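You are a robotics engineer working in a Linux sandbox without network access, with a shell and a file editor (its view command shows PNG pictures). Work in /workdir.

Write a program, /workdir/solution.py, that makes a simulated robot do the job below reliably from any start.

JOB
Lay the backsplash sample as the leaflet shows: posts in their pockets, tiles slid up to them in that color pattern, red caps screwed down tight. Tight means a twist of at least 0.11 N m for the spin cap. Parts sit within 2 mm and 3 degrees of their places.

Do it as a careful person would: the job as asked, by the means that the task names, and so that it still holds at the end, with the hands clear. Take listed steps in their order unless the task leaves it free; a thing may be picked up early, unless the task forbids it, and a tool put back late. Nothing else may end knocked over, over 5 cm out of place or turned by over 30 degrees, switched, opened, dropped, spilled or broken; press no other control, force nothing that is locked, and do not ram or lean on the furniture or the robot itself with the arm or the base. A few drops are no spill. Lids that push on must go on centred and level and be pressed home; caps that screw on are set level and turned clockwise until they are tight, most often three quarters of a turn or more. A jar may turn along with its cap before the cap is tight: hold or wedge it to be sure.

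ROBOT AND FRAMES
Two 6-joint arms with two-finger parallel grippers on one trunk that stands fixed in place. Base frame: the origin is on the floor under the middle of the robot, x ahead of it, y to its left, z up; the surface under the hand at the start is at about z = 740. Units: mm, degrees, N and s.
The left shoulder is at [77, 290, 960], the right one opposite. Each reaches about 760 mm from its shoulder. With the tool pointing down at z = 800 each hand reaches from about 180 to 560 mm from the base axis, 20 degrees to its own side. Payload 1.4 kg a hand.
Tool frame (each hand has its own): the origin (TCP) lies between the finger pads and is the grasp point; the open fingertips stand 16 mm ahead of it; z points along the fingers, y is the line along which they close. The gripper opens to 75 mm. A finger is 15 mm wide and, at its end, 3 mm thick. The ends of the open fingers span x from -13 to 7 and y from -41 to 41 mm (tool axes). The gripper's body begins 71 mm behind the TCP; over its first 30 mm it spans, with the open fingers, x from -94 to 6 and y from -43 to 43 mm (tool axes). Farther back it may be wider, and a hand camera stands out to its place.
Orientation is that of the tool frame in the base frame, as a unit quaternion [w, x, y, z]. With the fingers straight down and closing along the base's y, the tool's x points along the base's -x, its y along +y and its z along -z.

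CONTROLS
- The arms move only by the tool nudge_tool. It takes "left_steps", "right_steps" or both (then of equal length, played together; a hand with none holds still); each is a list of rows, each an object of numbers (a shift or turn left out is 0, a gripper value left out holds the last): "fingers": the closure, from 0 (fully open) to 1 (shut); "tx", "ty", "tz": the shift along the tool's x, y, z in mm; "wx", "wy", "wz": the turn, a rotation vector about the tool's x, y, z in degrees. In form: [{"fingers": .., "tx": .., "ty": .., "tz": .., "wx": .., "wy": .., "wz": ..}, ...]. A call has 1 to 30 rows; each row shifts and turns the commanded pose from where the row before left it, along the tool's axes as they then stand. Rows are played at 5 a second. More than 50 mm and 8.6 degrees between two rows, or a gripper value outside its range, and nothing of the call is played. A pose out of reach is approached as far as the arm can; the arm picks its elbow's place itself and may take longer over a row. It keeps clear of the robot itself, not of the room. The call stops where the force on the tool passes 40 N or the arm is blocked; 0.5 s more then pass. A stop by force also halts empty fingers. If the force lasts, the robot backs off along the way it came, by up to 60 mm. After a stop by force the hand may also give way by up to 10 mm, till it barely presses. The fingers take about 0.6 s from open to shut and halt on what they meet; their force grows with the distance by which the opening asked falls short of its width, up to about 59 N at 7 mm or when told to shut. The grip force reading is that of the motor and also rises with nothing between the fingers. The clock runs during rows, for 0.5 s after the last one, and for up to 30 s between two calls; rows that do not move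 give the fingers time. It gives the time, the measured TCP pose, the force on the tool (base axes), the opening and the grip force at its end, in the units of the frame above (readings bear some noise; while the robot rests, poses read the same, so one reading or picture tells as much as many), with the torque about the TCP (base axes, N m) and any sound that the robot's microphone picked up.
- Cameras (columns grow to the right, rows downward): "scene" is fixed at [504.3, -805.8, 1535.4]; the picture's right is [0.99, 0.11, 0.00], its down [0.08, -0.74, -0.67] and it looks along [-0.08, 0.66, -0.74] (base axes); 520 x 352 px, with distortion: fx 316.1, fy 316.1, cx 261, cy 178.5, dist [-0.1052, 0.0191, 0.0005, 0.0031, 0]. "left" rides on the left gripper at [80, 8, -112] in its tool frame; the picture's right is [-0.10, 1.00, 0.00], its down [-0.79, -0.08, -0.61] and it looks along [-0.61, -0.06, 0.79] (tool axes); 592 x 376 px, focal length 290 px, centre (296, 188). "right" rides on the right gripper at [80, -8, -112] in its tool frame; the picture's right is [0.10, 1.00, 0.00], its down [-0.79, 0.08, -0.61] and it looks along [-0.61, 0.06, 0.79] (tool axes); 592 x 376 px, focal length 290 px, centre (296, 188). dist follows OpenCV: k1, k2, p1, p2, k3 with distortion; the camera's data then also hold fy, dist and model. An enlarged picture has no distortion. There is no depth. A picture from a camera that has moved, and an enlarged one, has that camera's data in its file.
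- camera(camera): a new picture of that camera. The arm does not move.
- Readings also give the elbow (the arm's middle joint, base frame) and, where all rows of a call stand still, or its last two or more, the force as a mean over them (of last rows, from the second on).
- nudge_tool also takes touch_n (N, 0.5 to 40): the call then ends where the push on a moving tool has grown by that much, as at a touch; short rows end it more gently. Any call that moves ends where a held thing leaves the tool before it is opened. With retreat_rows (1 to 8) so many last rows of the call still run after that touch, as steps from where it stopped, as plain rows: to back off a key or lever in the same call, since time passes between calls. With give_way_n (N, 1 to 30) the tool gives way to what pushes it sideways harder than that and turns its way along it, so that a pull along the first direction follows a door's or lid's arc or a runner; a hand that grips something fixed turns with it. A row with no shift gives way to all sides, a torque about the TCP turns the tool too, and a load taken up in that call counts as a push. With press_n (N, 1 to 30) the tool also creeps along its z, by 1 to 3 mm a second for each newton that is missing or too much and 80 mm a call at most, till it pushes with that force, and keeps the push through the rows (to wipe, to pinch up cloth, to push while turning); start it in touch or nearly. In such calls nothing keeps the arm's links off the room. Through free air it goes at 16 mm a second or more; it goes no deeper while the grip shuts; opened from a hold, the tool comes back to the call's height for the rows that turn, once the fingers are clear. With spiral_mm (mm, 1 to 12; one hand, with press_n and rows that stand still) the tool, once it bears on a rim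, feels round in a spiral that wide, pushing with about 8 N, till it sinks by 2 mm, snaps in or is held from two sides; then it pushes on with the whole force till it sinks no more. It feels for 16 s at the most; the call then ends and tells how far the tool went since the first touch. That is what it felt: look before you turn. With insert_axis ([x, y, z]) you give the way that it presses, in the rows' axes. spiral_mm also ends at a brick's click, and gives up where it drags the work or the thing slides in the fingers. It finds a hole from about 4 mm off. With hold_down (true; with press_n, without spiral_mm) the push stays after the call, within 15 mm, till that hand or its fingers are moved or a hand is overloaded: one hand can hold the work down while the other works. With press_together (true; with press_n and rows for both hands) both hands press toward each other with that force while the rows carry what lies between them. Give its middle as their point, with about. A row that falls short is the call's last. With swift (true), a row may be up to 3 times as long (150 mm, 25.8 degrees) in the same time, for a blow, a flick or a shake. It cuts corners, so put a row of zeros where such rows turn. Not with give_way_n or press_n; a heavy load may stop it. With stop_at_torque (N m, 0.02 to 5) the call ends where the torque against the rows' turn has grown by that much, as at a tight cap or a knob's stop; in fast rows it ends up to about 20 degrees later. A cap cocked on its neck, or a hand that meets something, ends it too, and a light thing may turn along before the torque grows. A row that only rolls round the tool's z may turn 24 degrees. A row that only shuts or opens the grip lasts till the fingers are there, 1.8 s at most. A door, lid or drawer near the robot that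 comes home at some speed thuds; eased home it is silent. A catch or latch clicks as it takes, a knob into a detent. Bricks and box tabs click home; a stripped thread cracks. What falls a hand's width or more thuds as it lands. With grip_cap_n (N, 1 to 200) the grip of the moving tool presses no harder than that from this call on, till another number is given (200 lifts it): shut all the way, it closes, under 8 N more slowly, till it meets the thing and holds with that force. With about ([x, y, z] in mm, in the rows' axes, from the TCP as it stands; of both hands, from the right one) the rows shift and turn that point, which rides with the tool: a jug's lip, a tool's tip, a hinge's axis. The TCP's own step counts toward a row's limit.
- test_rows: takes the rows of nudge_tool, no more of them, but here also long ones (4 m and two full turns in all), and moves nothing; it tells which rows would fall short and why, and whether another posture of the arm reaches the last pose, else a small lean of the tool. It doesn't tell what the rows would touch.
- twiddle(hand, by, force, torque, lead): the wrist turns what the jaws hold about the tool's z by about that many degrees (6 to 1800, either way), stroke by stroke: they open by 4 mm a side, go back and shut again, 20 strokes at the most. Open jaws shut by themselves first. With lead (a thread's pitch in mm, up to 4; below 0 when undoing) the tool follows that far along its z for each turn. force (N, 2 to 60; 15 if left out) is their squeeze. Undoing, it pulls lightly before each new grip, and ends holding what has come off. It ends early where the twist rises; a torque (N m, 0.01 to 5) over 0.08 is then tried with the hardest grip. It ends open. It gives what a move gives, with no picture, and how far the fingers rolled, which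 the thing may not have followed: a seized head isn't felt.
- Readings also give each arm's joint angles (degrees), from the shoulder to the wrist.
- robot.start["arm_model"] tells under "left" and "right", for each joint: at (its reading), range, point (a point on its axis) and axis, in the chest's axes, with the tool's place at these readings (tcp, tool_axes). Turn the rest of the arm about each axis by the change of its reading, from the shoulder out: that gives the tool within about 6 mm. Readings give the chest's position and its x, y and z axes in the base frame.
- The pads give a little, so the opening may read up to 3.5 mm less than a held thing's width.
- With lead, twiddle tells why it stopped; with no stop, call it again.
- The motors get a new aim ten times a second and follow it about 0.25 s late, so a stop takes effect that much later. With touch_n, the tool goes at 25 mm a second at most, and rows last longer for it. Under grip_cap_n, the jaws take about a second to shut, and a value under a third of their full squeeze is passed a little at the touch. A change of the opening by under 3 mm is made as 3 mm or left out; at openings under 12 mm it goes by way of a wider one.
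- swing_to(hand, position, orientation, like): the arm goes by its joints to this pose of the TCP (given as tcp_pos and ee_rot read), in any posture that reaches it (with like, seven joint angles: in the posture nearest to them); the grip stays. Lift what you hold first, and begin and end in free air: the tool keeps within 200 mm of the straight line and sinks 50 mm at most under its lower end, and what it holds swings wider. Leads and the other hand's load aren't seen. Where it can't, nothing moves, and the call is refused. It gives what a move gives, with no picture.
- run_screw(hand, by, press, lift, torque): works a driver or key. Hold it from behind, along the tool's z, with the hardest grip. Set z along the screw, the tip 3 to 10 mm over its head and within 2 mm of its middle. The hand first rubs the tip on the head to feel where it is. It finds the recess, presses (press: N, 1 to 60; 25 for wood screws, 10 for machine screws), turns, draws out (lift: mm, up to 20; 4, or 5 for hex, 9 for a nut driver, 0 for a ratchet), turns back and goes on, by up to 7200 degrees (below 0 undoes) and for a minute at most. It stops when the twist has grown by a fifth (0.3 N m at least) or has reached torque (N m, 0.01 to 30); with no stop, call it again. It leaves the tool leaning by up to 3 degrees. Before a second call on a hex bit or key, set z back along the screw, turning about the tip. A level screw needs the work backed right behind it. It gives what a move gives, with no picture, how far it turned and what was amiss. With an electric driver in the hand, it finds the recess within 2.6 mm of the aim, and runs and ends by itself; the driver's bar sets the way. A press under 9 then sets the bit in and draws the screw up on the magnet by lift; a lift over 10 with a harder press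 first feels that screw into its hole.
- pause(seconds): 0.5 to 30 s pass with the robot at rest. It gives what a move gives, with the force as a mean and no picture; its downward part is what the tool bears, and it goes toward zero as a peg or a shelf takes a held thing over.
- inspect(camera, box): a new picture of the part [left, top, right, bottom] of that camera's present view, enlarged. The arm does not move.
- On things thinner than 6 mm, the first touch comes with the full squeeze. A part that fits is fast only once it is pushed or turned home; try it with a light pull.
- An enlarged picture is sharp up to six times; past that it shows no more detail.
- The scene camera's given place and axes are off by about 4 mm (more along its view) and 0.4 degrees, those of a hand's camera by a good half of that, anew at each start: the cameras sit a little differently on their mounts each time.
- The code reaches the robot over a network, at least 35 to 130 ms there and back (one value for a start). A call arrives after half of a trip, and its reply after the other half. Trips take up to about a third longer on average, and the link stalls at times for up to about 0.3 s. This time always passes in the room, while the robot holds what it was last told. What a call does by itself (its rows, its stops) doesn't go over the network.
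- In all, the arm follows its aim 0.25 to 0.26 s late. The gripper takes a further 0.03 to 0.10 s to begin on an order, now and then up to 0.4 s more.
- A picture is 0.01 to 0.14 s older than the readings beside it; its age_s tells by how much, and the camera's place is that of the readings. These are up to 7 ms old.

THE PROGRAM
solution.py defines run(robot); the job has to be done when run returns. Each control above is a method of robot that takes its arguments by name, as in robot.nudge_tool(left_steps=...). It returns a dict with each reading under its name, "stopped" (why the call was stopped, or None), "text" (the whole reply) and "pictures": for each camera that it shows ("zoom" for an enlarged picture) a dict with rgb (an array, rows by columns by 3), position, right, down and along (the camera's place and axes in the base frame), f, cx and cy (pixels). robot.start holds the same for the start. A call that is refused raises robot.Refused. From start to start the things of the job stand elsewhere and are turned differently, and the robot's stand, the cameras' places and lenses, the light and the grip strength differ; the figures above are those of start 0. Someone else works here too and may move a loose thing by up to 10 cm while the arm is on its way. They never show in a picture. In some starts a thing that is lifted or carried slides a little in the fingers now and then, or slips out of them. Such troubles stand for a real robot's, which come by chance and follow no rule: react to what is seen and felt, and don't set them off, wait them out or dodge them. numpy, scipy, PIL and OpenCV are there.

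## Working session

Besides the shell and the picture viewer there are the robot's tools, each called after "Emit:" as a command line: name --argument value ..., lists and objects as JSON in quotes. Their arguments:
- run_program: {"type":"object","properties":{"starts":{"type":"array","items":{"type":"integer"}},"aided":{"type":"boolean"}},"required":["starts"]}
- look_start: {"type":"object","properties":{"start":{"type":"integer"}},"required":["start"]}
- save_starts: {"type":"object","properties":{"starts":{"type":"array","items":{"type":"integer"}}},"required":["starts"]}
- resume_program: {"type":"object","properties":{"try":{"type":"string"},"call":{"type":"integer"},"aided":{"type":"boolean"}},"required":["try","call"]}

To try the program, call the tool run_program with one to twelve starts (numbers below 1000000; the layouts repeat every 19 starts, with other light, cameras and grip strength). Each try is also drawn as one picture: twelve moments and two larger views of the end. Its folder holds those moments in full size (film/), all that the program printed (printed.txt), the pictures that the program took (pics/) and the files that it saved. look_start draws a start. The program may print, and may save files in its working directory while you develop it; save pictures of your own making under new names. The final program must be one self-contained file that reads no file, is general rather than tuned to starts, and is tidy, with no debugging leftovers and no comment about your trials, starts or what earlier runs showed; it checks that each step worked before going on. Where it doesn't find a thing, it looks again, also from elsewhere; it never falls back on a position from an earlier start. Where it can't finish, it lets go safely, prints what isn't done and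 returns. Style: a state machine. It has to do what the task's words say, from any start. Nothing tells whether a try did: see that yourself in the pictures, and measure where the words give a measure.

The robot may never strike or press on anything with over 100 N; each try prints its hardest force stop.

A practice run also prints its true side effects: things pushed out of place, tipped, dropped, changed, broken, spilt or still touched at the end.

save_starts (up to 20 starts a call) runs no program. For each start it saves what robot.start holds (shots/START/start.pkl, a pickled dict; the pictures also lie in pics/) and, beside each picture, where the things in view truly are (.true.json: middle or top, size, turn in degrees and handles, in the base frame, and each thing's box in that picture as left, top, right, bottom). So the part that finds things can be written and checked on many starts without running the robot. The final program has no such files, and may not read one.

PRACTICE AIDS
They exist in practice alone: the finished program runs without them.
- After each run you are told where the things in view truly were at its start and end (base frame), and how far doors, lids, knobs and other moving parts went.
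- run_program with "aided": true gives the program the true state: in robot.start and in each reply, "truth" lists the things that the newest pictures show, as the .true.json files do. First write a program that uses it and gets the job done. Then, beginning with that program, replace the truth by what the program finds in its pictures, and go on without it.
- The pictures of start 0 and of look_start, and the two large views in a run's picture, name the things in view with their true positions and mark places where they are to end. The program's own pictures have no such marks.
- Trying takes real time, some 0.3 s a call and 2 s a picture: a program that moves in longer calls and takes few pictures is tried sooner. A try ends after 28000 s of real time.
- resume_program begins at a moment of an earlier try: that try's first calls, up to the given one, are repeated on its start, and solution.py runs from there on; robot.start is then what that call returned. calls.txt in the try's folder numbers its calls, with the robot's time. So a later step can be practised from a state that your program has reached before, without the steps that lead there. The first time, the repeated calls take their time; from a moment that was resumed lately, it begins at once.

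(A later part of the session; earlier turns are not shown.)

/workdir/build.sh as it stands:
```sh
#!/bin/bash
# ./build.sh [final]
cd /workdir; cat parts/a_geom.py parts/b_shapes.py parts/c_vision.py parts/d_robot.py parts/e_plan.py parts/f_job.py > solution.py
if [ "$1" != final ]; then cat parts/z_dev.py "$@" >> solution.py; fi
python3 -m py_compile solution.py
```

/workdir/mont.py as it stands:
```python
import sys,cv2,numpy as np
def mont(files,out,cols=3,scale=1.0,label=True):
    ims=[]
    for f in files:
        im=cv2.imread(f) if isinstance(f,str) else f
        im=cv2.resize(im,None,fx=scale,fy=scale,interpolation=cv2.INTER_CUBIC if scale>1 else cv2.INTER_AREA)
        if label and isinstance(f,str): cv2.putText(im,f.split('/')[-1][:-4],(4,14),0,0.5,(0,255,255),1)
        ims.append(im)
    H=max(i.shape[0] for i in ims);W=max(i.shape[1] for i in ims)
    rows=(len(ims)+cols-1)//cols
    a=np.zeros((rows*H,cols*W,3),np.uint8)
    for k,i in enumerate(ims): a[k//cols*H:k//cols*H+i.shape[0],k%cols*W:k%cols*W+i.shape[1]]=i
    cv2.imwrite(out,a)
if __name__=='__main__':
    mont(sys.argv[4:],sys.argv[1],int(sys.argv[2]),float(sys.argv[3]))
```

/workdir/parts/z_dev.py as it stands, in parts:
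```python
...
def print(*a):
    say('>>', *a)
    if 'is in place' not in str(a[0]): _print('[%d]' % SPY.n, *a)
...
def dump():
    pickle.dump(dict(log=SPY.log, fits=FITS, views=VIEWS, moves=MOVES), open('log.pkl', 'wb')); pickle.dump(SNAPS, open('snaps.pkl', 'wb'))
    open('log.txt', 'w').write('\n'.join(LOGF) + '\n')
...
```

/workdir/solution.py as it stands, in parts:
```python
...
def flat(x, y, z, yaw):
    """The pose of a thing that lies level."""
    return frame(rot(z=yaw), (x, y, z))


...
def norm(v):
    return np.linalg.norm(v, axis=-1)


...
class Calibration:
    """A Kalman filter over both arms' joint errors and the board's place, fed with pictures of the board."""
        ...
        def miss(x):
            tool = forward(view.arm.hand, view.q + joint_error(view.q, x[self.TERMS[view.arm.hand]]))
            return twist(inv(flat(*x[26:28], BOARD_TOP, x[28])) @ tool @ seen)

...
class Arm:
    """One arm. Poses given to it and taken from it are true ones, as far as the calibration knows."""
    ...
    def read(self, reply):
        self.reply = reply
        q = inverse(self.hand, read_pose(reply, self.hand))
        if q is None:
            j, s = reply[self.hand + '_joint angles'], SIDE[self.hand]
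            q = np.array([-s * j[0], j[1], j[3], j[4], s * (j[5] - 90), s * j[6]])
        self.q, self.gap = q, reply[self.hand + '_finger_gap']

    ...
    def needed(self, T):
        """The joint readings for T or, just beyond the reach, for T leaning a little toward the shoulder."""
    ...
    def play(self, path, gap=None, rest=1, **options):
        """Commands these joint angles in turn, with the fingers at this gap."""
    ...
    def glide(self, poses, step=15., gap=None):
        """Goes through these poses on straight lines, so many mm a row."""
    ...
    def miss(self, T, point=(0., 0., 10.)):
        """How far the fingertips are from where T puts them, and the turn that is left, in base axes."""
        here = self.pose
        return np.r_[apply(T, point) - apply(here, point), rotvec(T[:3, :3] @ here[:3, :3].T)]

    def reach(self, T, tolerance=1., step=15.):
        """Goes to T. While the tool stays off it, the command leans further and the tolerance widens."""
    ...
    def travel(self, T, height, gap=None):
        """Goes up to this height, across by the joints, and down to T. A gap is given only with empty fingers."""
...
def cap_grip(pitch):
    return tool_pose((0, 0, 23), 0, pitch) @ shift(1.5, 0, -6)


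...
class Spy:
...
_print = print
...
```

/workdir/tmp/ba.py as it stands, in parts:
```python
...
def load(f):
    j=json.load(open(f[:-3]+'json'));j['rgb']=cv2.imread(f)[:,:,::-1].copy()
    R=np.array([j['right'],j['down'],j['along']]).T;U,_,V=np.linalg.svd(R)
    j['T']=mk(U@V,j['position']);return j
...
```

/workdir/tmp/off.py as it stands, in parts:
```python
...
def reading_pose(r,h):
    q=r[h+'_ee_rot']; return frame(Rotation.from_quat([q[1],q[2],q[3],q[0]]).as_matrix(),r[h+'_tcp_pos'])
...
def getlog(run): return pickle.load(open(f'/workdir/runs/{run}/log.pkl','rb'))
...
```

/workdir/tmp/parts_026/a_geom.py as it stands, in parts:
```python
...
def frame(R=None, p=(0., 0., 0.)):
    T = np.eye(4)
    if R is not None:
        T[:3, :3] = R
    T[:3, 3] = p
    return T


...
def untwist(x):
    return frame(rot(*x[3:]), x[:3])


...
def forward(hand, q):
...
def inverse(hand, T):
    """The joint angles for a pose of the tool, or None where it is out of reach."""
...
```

View /workdir/tmp/m.png

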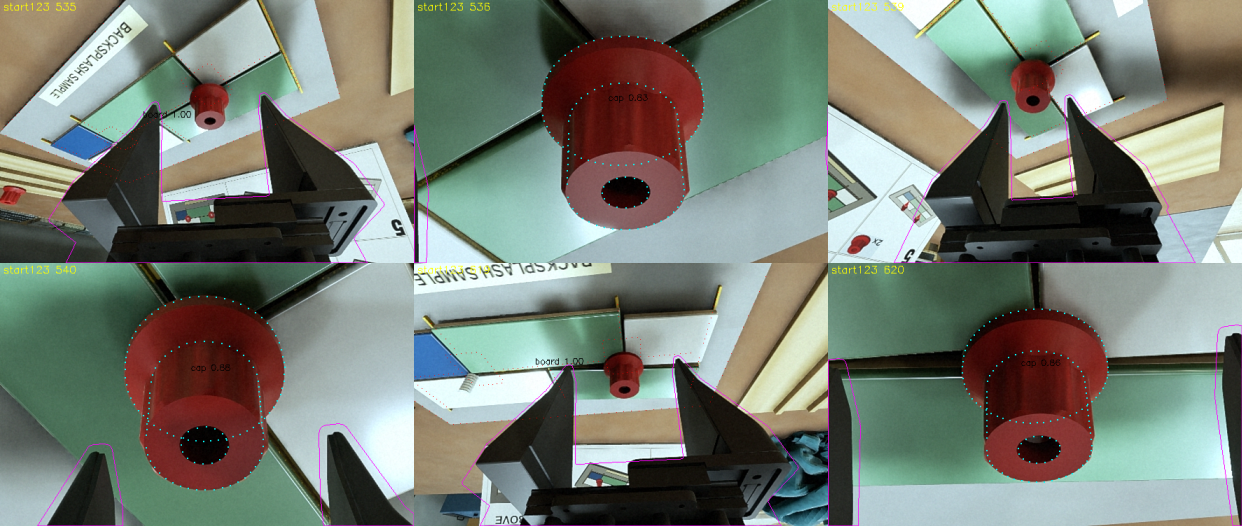

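```bash
cd /workdir/tmp; cat off.py | head -40; cat > t60.py <<'EOF'
from off import *
import glob,os
np.set_printoptions(precision=2,suppress=True,linewidth=220)
rows=[]
for d in sorted(glob.glob('../runs/02[4-7]_*')):
    run=os.path.basename(d)
    try: L=getlog(run)
    except Exception as e: continue
    log={l['n']:l for l in L['log']}
    for m in L['moves']:
        l=log.get(m['n']+1)
        if l and l['name']=='nudge_tool' and l['args'].get('grip_cap_n',200)<100 and m['cmd'] is not None and m['goal'] is not None:
            h=m['hand']; q1=inverse(h,reading_pose(l['r'],h))
            if q1 is None: continue
            T0,T1,Tc,Tg=(forward(h,q) for q in (m['q'],q1,m['cmd'],m['goal']))
            rows.append((run,m['n']+1,l['args']['grip_cap_n'],m['cmd']-m['q'],q1-m['q'],Tc[:3,3]-T0[:3,3],T1[:3,3]-T0[:3,3],m['q'],Tg[:3,3]-T0[:3,3]))
import pickle;pickle.dump(rows,open('t60.pkl','wb'))
for F in (24,35,40):
    R=[r for r in rows if r[2]==F]; dz=np.array([r[6][2] for r in R]); cz=np.array([r[5][2] for r in R])
    print(F,len(R),'dz pct',np.percentile(dz,[0,1,5,25,50,75,95,99,100]),'corr',np.corrcoef(dz,cz)[0,1])
    for lo,hi in ((-30,-10),(-10,-6),(-6,-3),(-3,0),(0,3),(3,6),(6,10),(10,30)):
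        k=(cz>=lo)&(cz<hi)
        if k.sum(): print('   cmd dz',lo,hi,k.sum(),np.percentile(dz[k],[0,10,50,90,100]))
for r in rows:
    if r[0]=='027_start123' and r[2]==24: print(r[1],r[3],r[4],r[5],r[6],r[7])
EOF
python3 t60.py
```

```text
import sys,json,glob,pickle,os
sys.path.insert(0,'/workdir')
from mont import mont
for p in ('a_geom','b_shapes','c_vision','d_robot','e_plan','f_job'): exec(open(f'/workdir/parts/{p}.py').read())
np.set_printoptions(precision=2,suppress=True,linewidth=190)
def reading_pose(r,h):
    q=r[h+'_ee_rot']; return frame(Rotation.from_quat([q[1],q[2],q[3],q[0]]).as_matrix(),r[h+'_tcp_pos'])
def loadpic(f):
    j=json.load(open(f[:-3]+'json'));j['rgb']=cv2.imread(f)[:,:,::-1].copy()
    R=np.array([j['right'],j['down'],j['along']]).T;U,_,V=np.linalg.svd(R)
    j['T']=frame(U@V,j['position']);return j
class FakeArm:
    def __init__(s,h,cal=None): s.hand=h;s.cal=cal;s.mount=None
    def true_pose(s,q): return forward(s.hand,q+(joint_error(q,s.cal.state[s.cal.TERMS[s.hand]]) if s.cal else 0))
def oldrun(run):
    log=pickle.load(open(run+'/log.pkl','rb'));cal=Calibration();arms={h:FakeArm(h,cal) for h in SIDE};views=[];truth={}
    files=[f for f in sorted(glob.glob(run+'/pics/*.png')) if '/000_' not in f];k=0
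    for l in log:
        for t in l['r'].get('truth',[]): truth[(t['name'],tuple(t['centre']))]=t
        if 'left_tcp_pos' in l['r']: r=l['r']
        if l['name'] in('camera','inspect'):
            f=files[k];k+=1;h=l['args']['camera']
            if h=='scene': continue
            j=loadpic(f);a=arms[h];a.q=inverse(h,reading_pose(r,h));a.gap=r[h+'_finger_gap']
            if a.mount is None: a.mount=inv(reading_pose(r,h))@j['T']
            v=View(j,a);v.file=f;v.given=inv(reading_pose(r,h))@j['T'];views.append(v)
    return arms,views,list(truth.values())
def draw(view,items,im=None,mask=True):
    if im is None:
        im=np.uint8(view.rgb[:,:,::-1]).copy()
        if mask: cv2.drawContours(im,cv2.findContours(view.hidden(),cv2.RETR_LIST,cv2.CHAIN_APPROX_NONE)[0],-1,(255,0,255),1)
    for kind,f in items:
        sh=SHAPES[kind];T=inv(view.camera)@f.pose
        for c in sh.contours:
            P,n=trace(c,T,view,sh.spacing*1.3);S=apply(T,P)
            for u in view.project(S[S[:,2]>30]):
                if 0<=u[0]<im.shape[1] and 0<=u[1]<im.shape[0]: im[int(u[1]):int(u[1])+1+(view.f>400),int(u[0]):int(u[0])+1+(view.f>400)]=(0,0,255) if kind!="cap" else (255,255,0)
        u=view.project(T[:3,3]);cv2.putText(im,'%s %.2f'%(kind[:7],f.support),(int(u[0])-20,int(u[1])),0,.4,(0,0,0),1)
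    return im
def startview(run,h,arm):
24 635 dz pct [-6.3  -4.53 -2.73 -0.65  0.    0.6   2.73  4.17  7.  ] corr 0.6652882558587556
   cmd dz -30 -10 10 [-3.7  -3.61 -2.05 -0.37 -0.1 ]
   cmd dz -10 -6 66 [-6.3  -4.3  -1.85  0.    0.7 ]
   cmd dz -6 -3 146 [-3.7 -1.9 -0.4  0.3  2.2]
   cmd dz -3 0 93 [-4.9  -1.18 -0.1   0.48  2.3 ]
   cmd dz 0 3 37 [-2.2  -0.56  0.2   2.42  3.1 ]
   cmd dz 3 6 135 [-2.6 -0.4  0.1  2.   3.3]
   cmd dz 6 10 120 [-1.1  -0.01  0.9   3.1   5.9 ]
   cmd dz 10 30 28 [-0.1   0.4   1.75  4.19  7.  ]
35 93 dz pct [-5.3  -4.75 -3.1  -1.    0.3   1.6   2.74  4.37  5.2 ] corr 0.8107260565535809
   cmd dz -30 -10 1 [-3.6 -3.6 -3.6 -3.6 -3.6]
   cmd dz -10 -6 8 [-5.3  -4.88 -3.1  -2.06 -0.8 ]
   cmd dz -6 -3 14 [-2.5  -1.77 -1.35 -0.21  0.3 ]
   cmd dz -3 0 13 [-1.3  -1.2  -0.1   0.72  5.2 ]
   cmd dz 0 3 11 [-1.2 -0.2  0.1  0.7  0.9]
   cmd dz 3 6 25 [-1.    0.14  1.1   2.48  3.1 ]
   cmd dz 6 10 20 [-0.1   0.2   1.95  2.61  4.3 ]
   cmd dz 10 30 1 [2.7 2.7 2.7 2.7 2.7]
40 224 dz pct [-6.1  -3.18 -1.8  -0.1   0.1   0.6   1.8   2.38  4.3 ] corr 0.6231798390762445
   cmd dz -30 -10 3 [-6.1  -5.38 -2.5  -0.74 -0.3 ]
   cmd dz -10 -6 33 [-3.6 -3.  -0.5  0.1  0.3]
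   cmd dz -6 -3 26 [-2.4  -0.75 -0.    0.45  1.  ]
   cmd dz -3 0 18 [-1.8  -0.95 -0.05  0.23  1.6 ]
   cmd dz 0 3 18 [-0.1  -0.03  0.2   1.56  1.8 ]
   cmd dz 3 6 40 [-1.2  -0.3   0.1   1.21  1.8 ]
   cmd dz 6 10 78 [-1.4  -0.1   0.4   1.73  2.4 ]
   cmd dz 10 30 8 [0.3  0.44 2.1  3.32 4.3 ]
519 [ 0.03  0.51  0.59 -0.56  0.11  0.08] [-0.04  0.07  0.02 -0.02  0.08  0.12] [-4.05  0.33 -3.66] [-0.4 -0.  -0.4] [  1.31   7.36 154.39  -9.05 -11.76 -48.71]
544 [-0.03 -1.3   0.78 -0.82  0.29  0.02] [ 0.01 -0.33 -0.41  0.32  0.02 -0.06] [ 3.56 -1.11  8.16] [ 1.2 -0.4  4.8] [-26.72  70.24  34.01  73.63  11.8   92.54]
552 [ 0.32 -1.03  0.64 -0.02 -0.06  0.12] [-0.01 -0.65  0.47  0.54  0.08  0.04] [1.44 2.36 6.26] [-2.2  1.3  3.5] [-26.67  69.99  34.44  73.    11.82  92.44]
561 [ 0.43  1.15 -1.19  0.54 -0.05  0.07] [ 0.02  0.83 -1.25  0.67  0.   -0.06] [ 1.52  3.52 -4.9 ] [ 0.3  0.1 -1.8] [-26.72  69.67  35.37  72.35  11.78  92.81]
570 [ 0.46 -1.61  1.75 -1.32  0.05  0.13] [ 0.02 -0.84  1.75 -1.07  0.04 -0.04] [4.36 2.77 6.67] [-0.5  0.6 -0.3] [-26.69  70.65  33.78  73.24  11.68  92.49]
578 [ 0.42 -1.26  1.19 -1.02 -0.15  0.14] [ 0.06 -0.47  0.99 -0.56 -0.16  0.04] [4.08 1.87 6.08] [-0.5  0.3 -0.2] [-26.66  70.33  34.61  72.63  11.89  92.76]
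591 [ 0.39 -0.09  0.06  0.03 -0.06 -0.13] [ 0.02 -0.1  -0.42  0.69 -0.05  0.09] [1.36 3.14 0.55] [-0.6  0.4  2.7] [-26.58  70.07  35.96  71.49  11.73  92.68]
609 [ 0.56 -1.04  0.42 -0.55 -0.06 -0.12] [-0.01 -0.27  0.43 -0.46  0.09  0.14] [5.31 3.01 7.5 ] [ 0.9 -0.3  0.5] [-26.7   70.08  36.07  71.38  11.73  92.65]
634 [ 0.23  0.61  0.95 -0.68 -0.02  0.19] [ 0.04 -0.    1.17 -1.2  -0.15  0.12] [-1.63  3.13 -9.69] [ 0.1 -0.1 -5.1] [-26.51  70.93  33.36  73.33  11.67  92.3 ]
659 [ 0.29 -0.49 -0.44  0.13 -0.03 -0.38] [ 0.02 -0.18 -0.27  0.44 -0.   -0.03] [3.36 1.21 6.43] [-0.1  0.3  2.7] [-26.53  69.74  35.75  71.91  11.67  92.63]
686 [ 0.08  0.93 -1.46  0.92  0.02  0.05] [-0.    0.62 -0.87  0.51  0.02 -0.07] [ 0.22  0.76 -1.83] [-0.1  0.1 -1.6] [-26.51  70.18  35.62  71.75  11.62  92.55]
710 [ 0.27 -0.87  0.54 -0.33  0.02  0.04] [ 0.04 -0.61  1.24 -0.78  0.05  0.11] [2.52 1.56 5.38] [-0.1  0.6 -0.1] [-26.57  69.72  35.96  71.89  11.62  92.62]
737 [ 0.04  0.63  0.52 -0.33  0.1   0.14] [-0.1  -0.46  1.38 -1.14 -0.01  0.23] [-2.01  1.79 -7.88] [-0.2 -0.9 -2. ] [-26.52  69.96  35.72  72.2   11.54  92.76]
761 [ 0.23 -1.22  0.62 -0.61  0.01 -0.05] [-0.01 -0.13  0.19 -0.22  0.04 -0.  ] [3.88 0.46 8.19] [ 0.4 -0.2  0.3] [-26.46  69.62  36.42  71.67  11.58  92.68]
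788 [ 0.01  0.68  0.83 -0.02  0.14 -0.02] [-0.01  0.4   0.32 -0.51  0.12  0.19] [-4.76  3.01 -9.85] [-0.1  0.4 -5. ] [-26.7   69.64  35.92  72.09  11.53  92.75]
```

```bash
cd /workdir; ls exp | tail -20; cat > exp/hold.py <<'EOF'

def run(robot):
    global SPY
    SPY = Spy(robot)
    cal = Calibration(); arm = Arm(SPY, 'left', cal); rng = np.random.default_rng(0); out = []
    try:
        for x, y in ((533., 58.), (480., 100.)):
            centre = flat(x, y, 785., 0)
            grip = cap_grip(-10)
            at = lambda yaw, d=0.: flat(x, y, 785. - d, yaw) @ grip
            arm.travel(at(70, -20), 836., 44.)
            for k in range(9):
                arm.glide([at(a) for a in np.linspace(70, 10, 9)[1:]], 24)
                arm.glide([at(a) for a in np.linspace(10, 70, 9)[1:]], 24)
                T = at(70)
                arm.reach(T, 1.5, 10)
                mode = k % 3
                track = [arm.miss(T)[:3]]
                if mode == 1: arm.play([arm.q], rest=0)
                elif mode == 2: arm.play([arm.needed(T)], rest=0)
                else: arm.play([], rest=1)
                track.append(arm.miss(T)[:3])
                for _ in range(6):
                    arm.read(SPY.pause(seconds=0.5)); track.append(arm.miss(T)[:3])
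                track = -np.array(track)
                _print(mode, 'elbow %.0f' % arm.q[2], 'z', track[:, 2], 'xy', norm(track[:, :2]))
    except Exception: traceback.print_exc(file=sys.stdout)
    finally: dump()
EOF
cp solution.py tmp/solution_keep.py; ./build.sh exp/hold.py
```

```text
body.py
fine.py
fine2.py
```

Emit:
run_program --starts '[123]' --aided true

```text
start 123: the program ran to its end; ended at 33 s after 23 calls; force stops 0; side effects: none; picture: runs/028_start123/film.png
truly, at the start (base frame, mm): tile backer board middle [540.0, -12.0, 749.0], turned -84.0 degrees; green long tile middle [632.0, -315.0, 758.0], turned -69.0 degrees; white long tile middle [616.0, 318.0, 758.0], turned -85.0 degrees; green long tile middle [536.0, 311.0, 758.0], turned -85.0 degrees; white half tile middle [557.0, -343.0, 758.0], turned -69.0 degrees; blue half tile middle [482.0, -372.0, 758.0], turned -69.0 degrees; leveling post middle [415.0, 397.0, 762.0], turned -173.0 degrees; leveling post middle [523.0, -253.0, 762.0], turned -120.0 degrees; spin cap middle [338.0, 301.0, 758.0], turned 74.0 degrees; spin cap middle [568.0, -420.0, 760.0], turned -146.0 degrees; left tile board middle [501.0, 308.0, 747.0], turned -85.0 degrees; right tile board middle [524.0, -356.0, 747.0], turned -69.0 degrees
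truly, at the end (base frame, mm): tile backer board middle [540.0, -12.0, 749.0], turned -84.0 degrees; green long tile middle [632.0, -315.0, 758.0], turned -69.0 degrees; white long tile middle [616.0, 318.0, 758.0], turned -85.0 degrees; green long tile middle [536.0, 311.0, 758.0], turned -85.0 degrees; white half tile middle [557.0, -343.0, 758.0], turned -69.0 degrees; blue half tile middle [482.0, -372.0, 758.0], turned -69.0 degrees; leveling post middle [415.0, 397.0, 762.0], turned -173.0 degrees; leveling post middle [523.0, -253.0, 762.0], turned -120.0 degrees; spin cap middle [338.0, 301.0, 758.0], turned 74.0 degrees; spin cap middle [568.0, -420.0, 760.0], turned -146.0 degrees; left tile board middle [501.0, 308.0, 747.0], turned -85.0 degrees; tile leaflet middle [858.0, 19.0, 873.0], turned -92.0 degrees; right tile board middle [524.0, -356.0, 747.0], turned -69.0 degrees
0 elbow 27 z [-0.6 -0.5 -0.5 -0.4 -0.4 -0.4 -0.3 -0.3] xy [1.2 1.2 1.1 1.1 1.  1.  1.  0.9]
Traceback (most recent call last):
  File "solution.py", line 1920, in run
    arm.reach(T, 1.5, 10)
    ~~~~~~~~~^^^^^^^^^^^^
  File "solution.py", line 785, in reach
    raise Setback(f'the {self.hand} hand stays {norm(miss[:3]):.0f} mm from its aim')
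<run_path>.Setback: the left hand stays 10 mm from its aim
```

```bash
cd /workdir; python3 - <<'EOF'
s=open('exp/hold.py').read()
s=s.replace("((533., 58.), (480., 100.))","((521., 58.), (500., 60.))").replace("                arm.reach(T, 1.5, 10)\n","                try: arm.reach(T, 1.5, 10)\n                except Setback as e: _print(e); arm.bias = np.zeros(6)\n")
open('exp/hold.py','w').write(s)
EOF
./build.sh exp/hold.py
```

```text
(no output)
```

Emit:
run_program --starts '[123]' --aided true

```text
start 123: the program ran to its end; ended at 267 s after 205 calls; force stops 0; side effects: none; picture: runs/029_start123/film.png
truly, at the start (base frame, mm): tile backer board middle [540.0, -12.0, 749.0], turned -84.0 degrees; green long tile middle [632.0, -315.0, 758.0], turned -69.0 degrees; white long tile middle [616.0, 318.0, 758.0], turned -85.0 degrees; green long tile middle [536.0, 311.0, 758.0], turned -85.0 degrees; white half tile middle [557.0, -343.0, 758.0], turned -69.0 degrees; blue half tile middle [482.0, -372.0, 758.0], turned -69.0 degrees; leveling post middle [415.0, 397.0, 762.0], turned -173.0 degrees; leveling post middle [523.0, -253.0, 762.0], turned -120.0 degrees; spin cap middle [338.0, 301.0, 758.0], turned 74.0 degrees; spin cap middle [568.0, -420.0, 760.0], turned -146.0 degrees; left tile board middle [501.0, 308.0, 747.0], turned -85.0 degrees; right tile board middle [524.0, -356.0, 747.0], turned -69.0 degrees
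truly, at the end (base frame, mm): tile backer board middle [540.0, -12.0, 749.0], turned -84.0 degrees; green long tile middle [632.0, -315.0, 758.0], turned -69.0 degrees; white long tile middle [616.0, 318.0, 758.0], turned -85.0 degrees; green long tile middle [536.0, 311.0, 758.0], turned -85.0 degrees; white half tile middle [557.0, -343.0, 758.0], turned -69.0 degrees; blue half tile middle [482.0, -372.0, 758.0], turned -69.0 degrees; leveling post middle [415.0, 397.0, 762.0], turned -173.0 degrees; leveling post middle [523.0, -253.0, 762.0], turned -120.0 degrees; spin cap middle [338.0, 301.0, 758.0], turned 74.0 degrees; spin cap middle [568.0, -420.0, 760.0], turned -146.0 degrees; left tile board middle [501.0, 308.0, 747.0], turned -85.0 degrees; right tile board middle [524.0, -356.0, 747.0], turned -69.0 degrees; tile leaflet middle [858.0, 19.0, 873.0], turned -92.0 degrees
0 elbow 31 z [1.6 1.4 1.3 1.2 1.2 1.1 1.1 1. ] xy [1.2 1.  1.  0.9 0.9 0.8 0.7 0.7]
1 elbow 32 z [-0.7 -4.4 -4.3 -4.3 -4.3 -4.3 -4.3 -4.2] xy [0.4 2.5 2.5 2.5 2.5 2.5 2.5 2.5]
2 elbow 30 z [0.3 1.  0.9 0.9 0.9 0.8 0.8 0.8] xy [1.  1.3 1.1 1.  1.  1.  1.  1. ]
0 elbow 31 z [-0.1 -0.3 -0.4 -0.4 -0.4 -0.4 -0.5 -0.5] xy [0.7 0.5 0.5 0.6 0.6 0.6 0.7 0.7]
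1 elbow 33 z [-1.1 -5.4 -5.9 -5.9 -5.9 -5.9 -5.8 -5.8] xy [1.4 4.9 5.1 5.1 5.2 5.2 5.2 5.2]
2 elbow 30 z [-1.3 -1.5 -1.4 -1.4 -1.4 -1.4 -1.4 -1.4] xy [1.2 1.7 1.7 1.8 1.8 1.8 1.8 1.8]
0 elbow 32 z [0.6 0.4 0.5 0.6 0.7 0.7 0.8 0.9] xy [1.4 1.5 1.4 1.4 1.4 1.4 1.3 1.3]
1 elbow 33 z [-1.  -8.8 -8.9 -8.8 -8.7 -8.6 -8.5 -8.4] xy [0.8 5.9 6.5 6.5 6.4 6.3 6.2 6.1]
2 elbow 33 z [-0.3 -5.7 -5.9 -5.9 -5.8 -5.8 -5.8 -5.8] xy [0.3 4.8 5.  5.1 5.1 5.1 5.1 5.1]
0 elbow 49 z [ 0.7 -0.2 -0.2 -0.1 -0.1 -0.1 -0.1 -0.1] xy [0.4 0.6 0.6 0.6 0.6 0.6 0.6 0.7]
1 elbow 49 z [1.2 1.3 1.3 1.3 1.3 1.4 1.4 1.4] xy [1.5 1.7 1.7 1.7 1.7 1.7 1.8 1.8]
2 elbow 49 z [-0.1  0.1 -0.2 -0.1 -0.1 -0.1 -0.1  0. ] xy [0.7 2.  2.  2.  1.9 1.9 1.9 1.9]
0 elbow 49 z [1. 1. 1. 1. 1. 1. 1. 1.] xy [1.2 1.1 1.1 1.1 1.  1.  1.  0.9]
1 elbow 49 z [-1.3 -0.8 -0.9 -0.9 -0.9 -1.  -1.  -1. ] xy [0.6 2.  2.  2.1 2.1 2.1 2.1 2.1]
2 elbow 49 z [-2.1 -2.1 -1.9 -1.8 -2.  -2.  -1.9 -1.9] xy [0.8 2.8 2.2 2.2 2.2 2.3 2.3 2.3]
0 elbow 49 z [-0.6 -0.6 -0.6 -0.5 -0.5 -0.5 -0.5 -0.5] xy [0.7 0.6 0.6 0.5 0.5 0.4 0.4 0.4]
1 elbow 50 z [-1.2 -2.8 -2.8 -2.9 -2.9 -2.9 -2.9 -2.9] xy [0.7 2.6 2.8 2.8 2.8 2.8 2.8 2.9]
2 elbow 49 z [-0.   0.2  0.2  0.2  0.2  0.2  0.2  0.2] xy [0.8 2.3 2.5 2.5 2.5 2.5 2.5 2.5]
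```

```bash
cd /workdir/tmp; cat > t61.py <<'EOF'
from off import *
np.set_printoptions(precision=2,suppress=True,linewidth=220)
run=sys.argv[1];L=getlog(run);a,b=map(int,sys.argv[2:4])
aim={}
for l in L['log']:
    if l['name'] in('nudge_tool','swing_to','pause'):
        r=l['r']
        if l['name']!='pause': h=l['args'].get('hand') or ('left' if 'left_steps' in l['args'] else 'right')
        rows=l['args'].get(h+'_steps',[])
        if l['name']=='swing_to':
            w,x,y,z=l['args']['orientation']; aim[h]=frame(Rotation.from_quat([x,y,z,w]).as_matrix(),l['args']['position'])
        if h not in aim: continue
        for x in rows: aim[h]=aim[h]@untwist([x.get(k,0) for k in('tx','ty','tz','wx','wy','wz')])
        if a<=l['n']<=b and l['name']!='pause':
            T=reading_pose(r,h);q=inverse(h,T);c=inverse(h,aim[h])
            print(l['n'],l['name'][:5],len(rows),'G' if 'grip_cap_n' in l['args'] else ' ','q',q,'cmd-q',None if c is None else c-q,'d',aim[h][:3,3]-T[:3,3],'F',r[h+'_wrist_force'], 'reach' in r['text'])
EOF
python3 t61.py 029_start123 1 120; python3 - <<'EOF'
import pickle
L=pickle.load(open('/workdir/runs/029_start123/log.pkl','rb'))
print(L['log'][20]['r']['text'])
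EOF
```

```text
2 swing 0   q [-26.5   68.27  31.13  81.71  10.16  95.99] cmd-q [-0.11 -0.5  -0.66  0.32  0.14  0.49] d [ 2.09 -1.68  7.23] F [5.6, -2.7, -0.8] False
3 nudge 9   q [-27.1   69.31  33.58  68.92   6.19  36.68] cmd-q [-0.25  0.74 -1.2   0.4  -0.31 -0.47] d [-0.34 -3.08 -1.16] F [-9.0, 4.9, -0.5] False
4 nudge 10   q [-26.78  71.21  29.88  80.37  10.32  96.3 ] cmd-q [ 0.15  0.29  0.24 -0.4  -0.02  0.47] d [ 0.93  1.05 -3.64] F [-6.3, 2.8, 0.1] False
5 nudge 2   q [-26.75  70.74  30.99  79.5   10.3   96.67] cmd-q [ 0.33 -0.94  0.03 -0.03 -0.01  0.1 ] d [3.61 1.51 8.1 ] F [2.4, -0.9, -0.4] False
6 nudge 2   q [-26.79  69.96  30.94  79.61  10.44  96.54] cmd-q [ 0.4  -0.18 -0.94  0.42 -0.15 -0.39] d [3.4  1.88 5.77] F [-6.1, 3.5, -0.6] False
7 nudge 2   q [-26.62  70.2   31.12  79.28   9.98  96.48] cmd-q [ 0.28  1.46 -1.21  0.78 -0.05 -0.06] d [-0.83  3.06 -7.43] F [2.7, -0.3, 0.8] False
8 nudge 1   q [-26.63  70.31  30.96  79.43  10.03  96.5 ] cmd-q [ 0.29  1.35 -1.06  0.63 -0.11 -0.07] d [-0.63  2.86 -7.13] F [-0.8, 1.0, 0.9] False
15 nudge 9   q [-27.04  70.07  32.55  69.51   6.27  36.86] cmd-q [-0.22  0.14 -0.39 -0.09 -0.43 -0.72] d [-0.15 -3.14  0.57] F [-2.4, 1.2, 1.1] False
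16 nudge 10   q [-26.7   71.42  31.92  78.82  10.2   96.03] cmd-q [ 0.16  0.24 -2.01  1.24  0.06  0.67] d [3.46 0.17 6.69] F [4.3, -4.1, -1.0] False
17 nudge 3   q [-26.7   70.8   30.02  80.16  10.2   96.18] cmd-q [ 0.16 -0.84 -0.12 -0.11  0.06  0.52] d [ 3.81 -0.06  7.92] F [-2.1, 0.2, -0.9] False
18 nudge 2   q [-26.68  70.62  30.8   79.54  10.3   96.63] cmd-q [ 0.36 -0.71  0.17 -0.12 -0.02  0.16] d [3.06 2.05 5.48] F [5.7, -3.5, -0.6] False
19 nudge 1   q [-26.74  70.26  32.36  78.77  10.26  96.67] cmd-q [ 0.07  0.36 -1.56  0.78  0.05 -0.04] d [ 2.3 -0.3  3.7] F [2.9, -1.1, 0.0] False
26 nudge 9   q [-27.12  69.61  33.87  68.96   6.32  36.6 ] cmd-q [-0.12  0.55 -1.55  0.32 -0.46 -0.37] d [ 2.1  -3.55  2.02] F [-2.6, 1.4, -0.6] False
27 nudge 10   q [-26.79  71.07  31.04  79.16  10.21  96.3 ] cmd-q [ 0.27  0.55 -0.97  0.77  0.08  0.5 ] d [ 0.97  2.61 -0.56] F [3.1, -1.6, 0.1] False
28 nudge 2   q [-26.59  70.37  31.07  79.67  10.25  96.66] cmd-q [ 0.27 -0.46 -1.01  0.25  0.03  0.14] d [4.99 0.4  8.47] F [-4.5, 1.0, -1.2] False
29 nudge 1   q [-26.73  70.78  30.11  80.14  10.19  96.63] cmd-q [ 0.11 -0.13  0.47 -0.42  0.1  -0.14] d [ 0.72  1.08 -0.98] F [0.9, -0.8, 0.4] False
36 nudge 9   q [-27.12  69.9   33.17  69.59   6.22  36.96] cmd-q [-0.12  0.26 -0.84 -0.31 -0.36 -0.73] d [ 2.6  -3.25  1.42] F [-0.6, -0.1, 0.5] False
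37 nudge 10   q [-26.79  70.7   31.7   78.9   10.2   96.71] cmd-q [ 0.27  0.91 -1.63  1.03  0.08  0.08] d [ 1.27  2.41 -0.86] F [-5.0, 3.1, -1.2] False
38 nudge 2   q [-26.67  70.43  30.68  79.64  10.19  96.54] cmd-q [ 0.35 -0.52 -0.61  0.29  0.1  -0.31] d [3.69 2.04 7.26] F [-0.9, 2.0, 0.9] False
39 nudge 2   q [-26.56  70.45  31.01  79.29  10.19  96.6 ] cmd-q [ 0.26  1.23 -0.98  0.41  0.46 -0.1 ] d [ 0.78  3.76 -6.58] F [-1.6, 0.5, 0.4] False
40 nudge 1   q [-26.63  70.47  31.01  79.33  10.34  96.66] cmd-q [ 0.32  1.21 -0.98  0.37  0.3  -0.17] d [ 0.98  3.76 -6.38] F [-3.7, 2.0, 0.5] False
47 nudge 10   q [-27.07  69.43  34.75  68.14   6.14  36.8 ] cmd-q [-0.16  0.8  -2.46  1.16 -0.25 -0.58] d [ 1.88 -2.98  3.88] F [-7.0, 2.7, -1.0] False
48 nudge 10   q [-26.73  70.88  30.66  79.54  10.09  96.64] cmd-q [ 0.23  0.8  -0.63  0.41  0.22  0.14] d [ 0.24  2.97 -4.3 ] F [0.2, -0.1, 0.0] False
49 nudge 2   q [-26.66  70.73  30.76  79.61  10.26  96.47] cmd-q [ 0.36 -0.75 -0.73  0.34  0.39 -0.26] d [4.91 2.49 9.74] F [5.1, -2.8, -0.3] False
50 nudge 2   q [-26.66  70.13  31.86  79.12  10.25  96.56] cmd-q [ 0.36 -0.18 -1.88  0.86  0.08 -0.06] d [5.58 1.19 9.88] F [-1.3, -0.4, -1.5] False
51 nudge 1   q [-26.73  70.03  33.06  78.75  10.12  96.45] cmd-q [ 0.08  0.11 -1.2   0.37  0.13  0.12] d [ 3.4 -0.5  4.3] F [5.9, -3.8, -1.8] False
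58 nudge 9   q [-27.08  69.46  33.75  68.55   6.09  36.78] cmd-q [-0.14  0.75 -1.51  0.79 -0.19 -0.56] d [-0.   -1.63  0.14] F [1.9, -2.1, 1.3] False
59 nudge 10   q [-26.78  70.13  32.89  78.37  10.26  96.71] cmd-q [ 0.29  1.52 -2.91  1.61  0.07  0.07] d [ 2.46  1.93 -0.55] F [-2.9, 1.0, -0.6] False
60 nudge 2   q [-26.72  70.38  31.73  79.11  10.3   96.63] cmd-q [ 0.42  1.28 -1.75  0.87  0.03 -0.41] d [ 1.7   3.48 -3.44] F [-4.7, 1.9, 0.0] False
61 nudge 2   q [-26.71  70.7   30.77  79.75  10.3   96.62] cmd-q [ 0.44  1.03 -1.14  0.41  0.02 -0.44] d [ 1.78  3.61 -4.03] F [-4.2, 2.8, -0.5] False
62 nudge 1   q [-26.81  71.16  29.91  80.17  10.3   96.73] cmd-q [ 0.18 -0.51  0.66 -0.46 -0.01 -0.24] d [1.12 1.28 1.52] F [0.0, -0.4, -0.3] False
69 nudge 9   q [-27.14  69.06  35.09  67.89   6.33  36.84] cmd-q [-0.04  1.23 -3.2   1.63 -0.43 -0.66] d [ 2.12 -2.5   3.46] F [4.2, -2.0, 0.7] False
70 nudge 10   q [-26.78  71.16  31.21  79.59  10.17  96.76] cmd-q [ 0.31  0.57 -1.58  0.57  0.16 -0.02] d [3.83 1.76 1.86] F [5.0, -2.4, -0.4] False
71 nudge 2   q [-26.64  70.22  31.65  79.39  10.21  96.46] cmd-q [ 0.37 -0.18 -2.02  0.77  0.45 -0.28] d [ 6.76  1.9  10.42] F [-2.8, 1.7, -1.4] False
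72 nudge 2   q [-26.7   70.74  32.34  78.7   10.22  96.51] cmd-q [ 0.24  1.13 -3.03  1.56  0.14 -0.04] d [3.79 0.98 3.44] F [4.2, -2.7, -0.1] False
73 nudge 2   q [-26.68  69.68  32.38  78.91  10.3   96.73] cmd-q [ 0.42  0.48 -3.31  1.48  0.07 -0.26] d [ 6.97  1.04 10.42] F [4.3, -2.4, -0.7] False
74 nudge 1   q [-26.67  69.58  32.62  78.78  10.3   96.72] cmd-q [ 0.42  0.58 -3.54  1.62  0.07 -0.26] d [ 7.07  0.94 10.62] F [2.7, -1.2, -0.4] False
81 nudge 10   q [-27.11  69.82  32.38  69.94   6.28  36.94] cmd-q [-0.06  0.58 -1.05 -0.19 -0.34 -0.75] d [ 2.42 -2.45 -0.44] F [-4.7, 3.6, 0.1] False
82 nudge 10   q [-26.89  70.63  30.81  79.71  10.25  96.7 ] cmd-q [ 0.43  1.23 -1.73  0.68  0.11  0.05] d [ 2.91  3.34 -3.14] F [-8.4, 4.5, -1.2] False
83 nudge 2   q [-26.66  70.59  31.04  79.44  10.1   96.47] cmd-q [ 0.41  0.42 -1.96  0.71  0.26 -0.28] d [5.37 2.36 4.93] F [-4.0, 2.3, 0.1] False
84 nudge 2   q [-26.77  70.77  30.57  79.8   10.51  96.75] cmd-q [ 0.33  1.11 -1.64  0.68  0.24 -0.27] d [ 2.31  2.98 -2.59] F [2.7, -1.3, 0.1] False
85 nudge 1   q [-26.94  70.75  32.4   79.17  10.49  96.71] cmd-q [ 0.17  0.01 -1.83  0.62  0.02  0.04] d [ 5.2 -0.8  7.9] F [5.6, -2.0, 1.2] False
92 nudge 9   q [-27.14  69.48  33.25  69.36   6.43  36.83] cmd-q [-0.02  0.94 -2.05  0.47 -0.43 -0.64] d [ 2.9  -2.68  0.89] F [-0.7, -0.2, 0.3] False
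93 nudge 10   q [-26.82  71.12  30.41  79.89  10.26  96.91] cmd-q [ 0.37  0.76 -1.47  0.58  0.17 -0.15] d [ 3.08  2.82 -0.22] F [3.5, -2.2, -0.7] False
94 nudge 2   q [-26.77  70.97  30.44  80.08  10.31  96.71] cmd-q [ 0.53 -0.8  -0.61 -0.1   0.11 -0.52] d [6.45 2.53 9.65] F [0.4, 0.7, -0.2] False
95 nudge 2   q [-26.68  70.27  31.4   79.25  10.4   96.73] cmd-q [ 0.49 -0.19 -1.52  0.62  0.02 -0.61] d [5.27 2.36 8.43] F [5.1, -3.0, -0.1] False
96 nudge 1   q [-26.86  70.1   32.97  78.8   10.38  96.74] cmd-q [ 0.24  0.55 -2.39  0.92 -0.08 -0.25] d [ 4.82 -0.32  5.72] F [6.3, -3.0, -0.4] False
103 nudge 9 G q [-27.66  60.64  46.32  75.01  10.19  97.64] cmd-q [ 0.17  0.7  -0.06 -0.41  0.09 -0.28] d [ 1.01  1.38 -5.62] F [1.2, -1.1, 1.0] False
104 swing 0   q [-27.55  60.75  46.2   74.69  10.29  97.5 ] cmd-q [ 0.05  0.59  0.06 -0.1  -0.01 -0.13] d [-0.99  0.98 -5.22] F [3.4, -2.4, 0.9] False
105 nudge 9   q [-28.02  61.08  50.03  61.5    6.55  37.62] cmd-q [-0.2  -0.23  0.3  -0.75 -0.55 -0.55] d [ 0.37 -3.63  0.63] F [0.9, -0.1, -0.1] False
106 nudge 10   q [-27.61  61.23  49.08  70.79  10.03  97.09] cmd-q [ 0.11  0.75 -0.34  0.32  0.25  0.56] d [-0.31  2.14 -4.88] F [-2.3, 0.6, 0.2] False
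107 nudge 2   q [-27.56  61.11  49.06  71.05  10.34  97.38] cmd-q [ 0.27 -0.83  0.58 -0.18  0.27  0.26] d [1.79 2.63 4.41] F [6.6, -3.5, -0.6] False
108 nudge 1   q [-27.54  61.26  48.98  71.13  10.29  97.38] cmd-q [ 0.25 -0.98  0.66 -0.27  0.32  0.27] d [2.09 2.43 5.31] F [4.6, -2.6, 0.0] False
115 nudge 9   q [-27.98  61.    50.99  60.39   6.42  37.69] cmd-q [-0.24 -0.15 -0.66  0.36 -0.43 -0.62] d [ 0.17 -3.43  4.23] F [-0.4, 0.6, 0.0] False
116 nudge 10   q [-27.68  61.14  49.06  70.55  10.23  97.14] cmd-q [ 0.18  0.84 -0.32  0.57  0.05  0.51] d [-1.51  2.84 -5.68] F [0.4, -0.1, 1.2] False
117 nudge 2   q [-27.59  61.23  49.76  70.83  10.14  97.14] cmd-q [ 0.29 -0.1  -0.12  0.29  0.13  0.5 ] d [1.47 2.64 1.35] F [0.4, -0.9, 0.5] False
118 nudge 2   q [-27.55  61.07  48.82  71.18  10.39  97.52] cmd-q [ 0.28 -0.81 -0.23 -0.31  0.25  0.19] d [5.58 0.72 7.89] F [-1.8, 1.3, -0.6] False
119 nudge 2   q [-27.56  61.09  48.98  70.84  10.18  97.44] cmd-q [ 0.3   0.87  0.62 -0.31 -0.23 -0.34] d [ -2.81   3.6  -10.  ] F [0.0, -0.3, 0.2] False
120 nudge 1   q [-27.64  61.15  48.85  71.02  10.23  97.38] cmd-q [ 0.09 -0.06  0.14 -0.18 -0.05  0.06] d [ 0.6  0.4 -0.1] F [-2.0, 0.3, -0.8] False
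t: 30.2
left_tcp_pos: [518.2, 54.2, 808.8]
left_ee_rot: [0.073, -0.57, 0.817, 0.053]
left_wrist_force: [2.4, -1.8, -0.5]
left_mean force: [1.87, -1.25, 0.16]
left_moment: [0.01, -0.01, -0.02]
left_finger_gap: 44.0
left_finger_force: 0.0
left_joint angles: [26.7, 70.4, 0.0, 32.0, 79.0, 100.2, 96.7]
left_elbow: [300.1, 179.1, 1048.9]
right_tcp_pos: [290.5, -415.2, 956.1]
right_ee_rot: [-0.004, 0.001, 1.0, -0.003]
right_wrist_force: [-0.3, -0.2, -0.5]
right_mean force: [-0.24, 0.42, 0.25]
right_moment: [0.01, 0.01, -0.02]
right_finger_gap: 75.0
right_finger_force: 0.1
right_joint angles: [-22.5, 6.1, 0.0, 103.7, 70.5, 90.6, -22.3]
right_elbow: [103.9, -318.0, 1223.1]
chest position: [0.1, 0.1, 959.8]
chest axes: [[1.0, 0.0, 0.0], [0.0, 1.0, 0.0], [0.0, 0.0, 1.0]]
```

```bash
cd /workdir; grep -v "board \[" runs/027_start112/log.txt | cut -c1-250 | head -80; cat tmp/t51.py
```

```text
[0 0s] SURVEY left
[20 26s] route right post from [ 392.8 -457.3  750.4] cost 0.00 right grip [-2.9 -0.8 31. ] pitch 0 
[20 26s] APPROACH right
[23 37s] >> No post is where it was seen.
[23 37s] route right post from [ 386.1 -294.2  749.2] cost 0.00 right grip [-2.9 -0.8 31. ] pitch 0 
[23 37s] APPROACH right
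[26 43s] route right post from [ 388.4 -293.1  748.3] cost 0.00 right grip [-2.9 -0.8 31. ] pitch 0 
[26 43s] APPROACH right
[29 50s] route right post from [ 392.7 -291.2  746.3] cost 0.00 right grip [-2.9 -0.8 31. ] pitch 0 
[29 50s] APPROACH right
[32 56s] GRASP right
[37 66s]  track post [-6.9 -2.8 -3.6  0.6 12.3 -3.1] s0.64 l87 s0.80 l102
[39 68s]  track post [ 2.1 -0.2 -0.9  1.5  9.6  0.7] s0.71 l88 s0.71 l86
[41 69s]  track post [ 2.8 -0.2 -1.2  2.3  8.6  0.8] s0.76 l93 s0.69 l88
[43 70s]  track post [ 1.4 -0.7 -4.5  3.1 19.4  1.3] s0.67 l87 s0.71 l92
[49 79s] >> Setback in GRASP: the right hand stays 12 mm from its aim.
[49 79s] RECOVER right
[53 84s] route right post from [448.2 248.3 747. ] cost 6.54 left grip [-2.1 -2.1 31. ] pitch 0 ASIDE
[53 84s] APPROACH right
[58 96s] GRASP left
[60 97s]  track post [-0.3 -0.1 -0.8 -1.6 -1.9  0.2] s1.00 l122 s1.00 l122
[65 104s] PUT left
[68 112s]  track post [ 0.3 -0.9  0.7  0.2  0.3  0.7] s0.88 l87 s0.88 l87
[72 114s]  track post [ 0.1  0.1 -0.2 -0.2 -0.2 -0.2] s1.00 l99 s1.00 l99
[77 120s] route right post from [455.  -33.9 754. ] cost 0.70 right grip [-3.  0. 31.] pitch 0 
[77 120s] APPROACH left
[83 135s] GRASP right
[85 137s]  track post [ 0.4 -0.1 -0.5  0.6 -0.2  0.2] s0.99 l118 s0.99 l118
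[88 142s] PUT right
[91 148s]  track post [ 0.1 -2.4  1.4  0.1  0.7  0.3] s1.00 l99 s1.00 l99
[97 153s]  track post [ 0.1 -0.  -0.   0.1 -0.4 -0.1] s1.00 l99 s1.00 l99
[102 162s] CHECK right
[106 165s]  track post [-0.3 -0.6 -0.6 -1.1 -1.4  0.5] s0.98 l126 s0.98 l126
[106 165s]  MEASURE right post [-0.3 -0.6 -0.6 -1.1 -1.4  0.5]
[106 165s] >> The right post is in place.
[106 165s] route left post from [630.9 213.6 743.3] cost 2.80 left grip [-0.  -2.7 29.7] pitch -25 
[106 165s] APPROACH right
[112 178s] >> No post is where it was seen.
[112 178s] route left post from [ 393.  -291.3  742.4] cost 3.27 right grip [ 2.6 -0.7 29.7] pitch -25 
[112 178s] APPROACH left
[117 189s] >> No post is where it was seen.
[117 189s] SURVEY right
[124 205s] route left post from [ 346.6 -525.4  752. ] cost 2.48 right grip [ 1.9 -1.9 29.7] pitch -25 
[124 205s] APPROACH right
[127 209s] GRASP right
[130 212s]  track post [-0.6  1.4 -1.6  0.  -1.7  0.3] s1.00 l126 s1.00 l126
[135 219s] PUT right
[138 225s]  track post [ 7.  -7.  10.2 -4.8  5.1  3.6] s0.83 l98 s0.78 l90
[145 232s] >> Setback in PUT: the right hand stays 7 mm from its aim.
[145 232s] RECOVER right
[147 235s] PUT right
[150 238s]  track post [ 4.5 -7.7  8.6 -5.   4.4  2.6] s0.82 l93 s0.67 l76
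[157 245s] >> Setback in PUT: the right hand stays 15 mm from its aim.
[157 245s] RECOVER right
[159 248s] PUT right
[162 251s]  track post [ 2.7 -4.7  3.5 -2.2 -3.8  1.6] s0.77 l90 s0.77 l88
[169 259s] >> Setback in PUT: the right hand stays 15 mm from its aim.
[169 259s] RECOVER right
[171 262s] PUT_BACK right
[177 274s] route left post from [ 345.9 -534.7  741.6] cost 2.44 right grip [ 1.9 -1.9 29.7] pitch -25 
[177 274s] APPROACH right
[180 277s] >> No post is where it was seen.
[180 277s] route left post from [ 374.9 -545.4  744.7] cost 2.44 right grip [ 1.9 -1.9 29.7] pitch -25 
[180 277s] APPROACH right
[183 280s] GRASP right
[185 282s]  track post [-0.9  0.6 -0.6  0.7 -1.4  0.8] s1.00 l126 s1.00 l126
[190 289s] PUT right
[193 295s]  track post [ 4.6 -6.1  7.6 -2.9  5.5  2.5] s0.79 l92 s0.79 l92
[201 302s]  track post [-2.7  6.4 -6.4  2.3 -5.8 -2.2] s1.00 l117 s1.00 l117
[207 307s]  track post [-0.4  0.3 -0.4  0.3  0.1 -0. ] s1.00 l117 s1.00 l117
[213 311s]  track post [-0.1  0.1 -0.   0.1  0.1  0.1] s0.99 l114 s0.99 l114
[218 319s] CHECK right
[222 322s]  track post [ 0.6 -0.1 -0.2 -0.1 -0.1  0. ] s0.99 l124 s0.99 l124
[222 322s]  MEASURE left post [ 0.6 -0.1 -0.2 -0.1 -0.1  0. ]
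[222 322s] >> The left post is in place.
[222 322s] SURVEY right
[251 367s] route rear left green long tile from [527.8 258.8 754.4] cost 10.23 left grip [44.7  0.  16.9] pitch 9 
[251 367s] APPROACH left
[254 374s] GRASP left
[256 376s]  track green l [-2.7  0.1 -0.9 -0.1 -0.9 -0.3] s0.99 l246 s0.99 l246
from t12 import *
for s in range(19):
    cal,arms=mkarms();T=layout(s);b=[t for t in T if 'backer' in t['name']][0]
    cal.state[26:]=*b['centre'][:2],b['yaw'];cal.knows_board=True
    j=Job.__new__(Job);j.calibration=cal;j.arms=arms;j.arm=arms[0];j.placed={s:s.home for s in SLOTS};j.done=set();j.sightings=[];out=[]
    for sl in SLOTS:
        try:
            if sl.row:
                j.placed[sl]=shift(y=sl.row*2)@sl.home
                a,g,t=find_shove(arms,j.arm,*j.push_for(sl));out.append('%s%.0f'%(a.hand[0],180-tilt_of(t)))
                for ac in (0,1): find_vantage(arms,j.arm,Thing(sl.kind,j.board@sl.home),62,ac)
            if sl.kind=='cap':
                a,g,f,l=find_strokes(arms,j.arm,flat(*apply(j.board,(sl.x,0,13)),0));out.append('t%s%.0f/%d'%(a.hand[0],180-tilt_of(g),f-l))
        except Setback as e: out.append(str(e))
    print(s,out)
```

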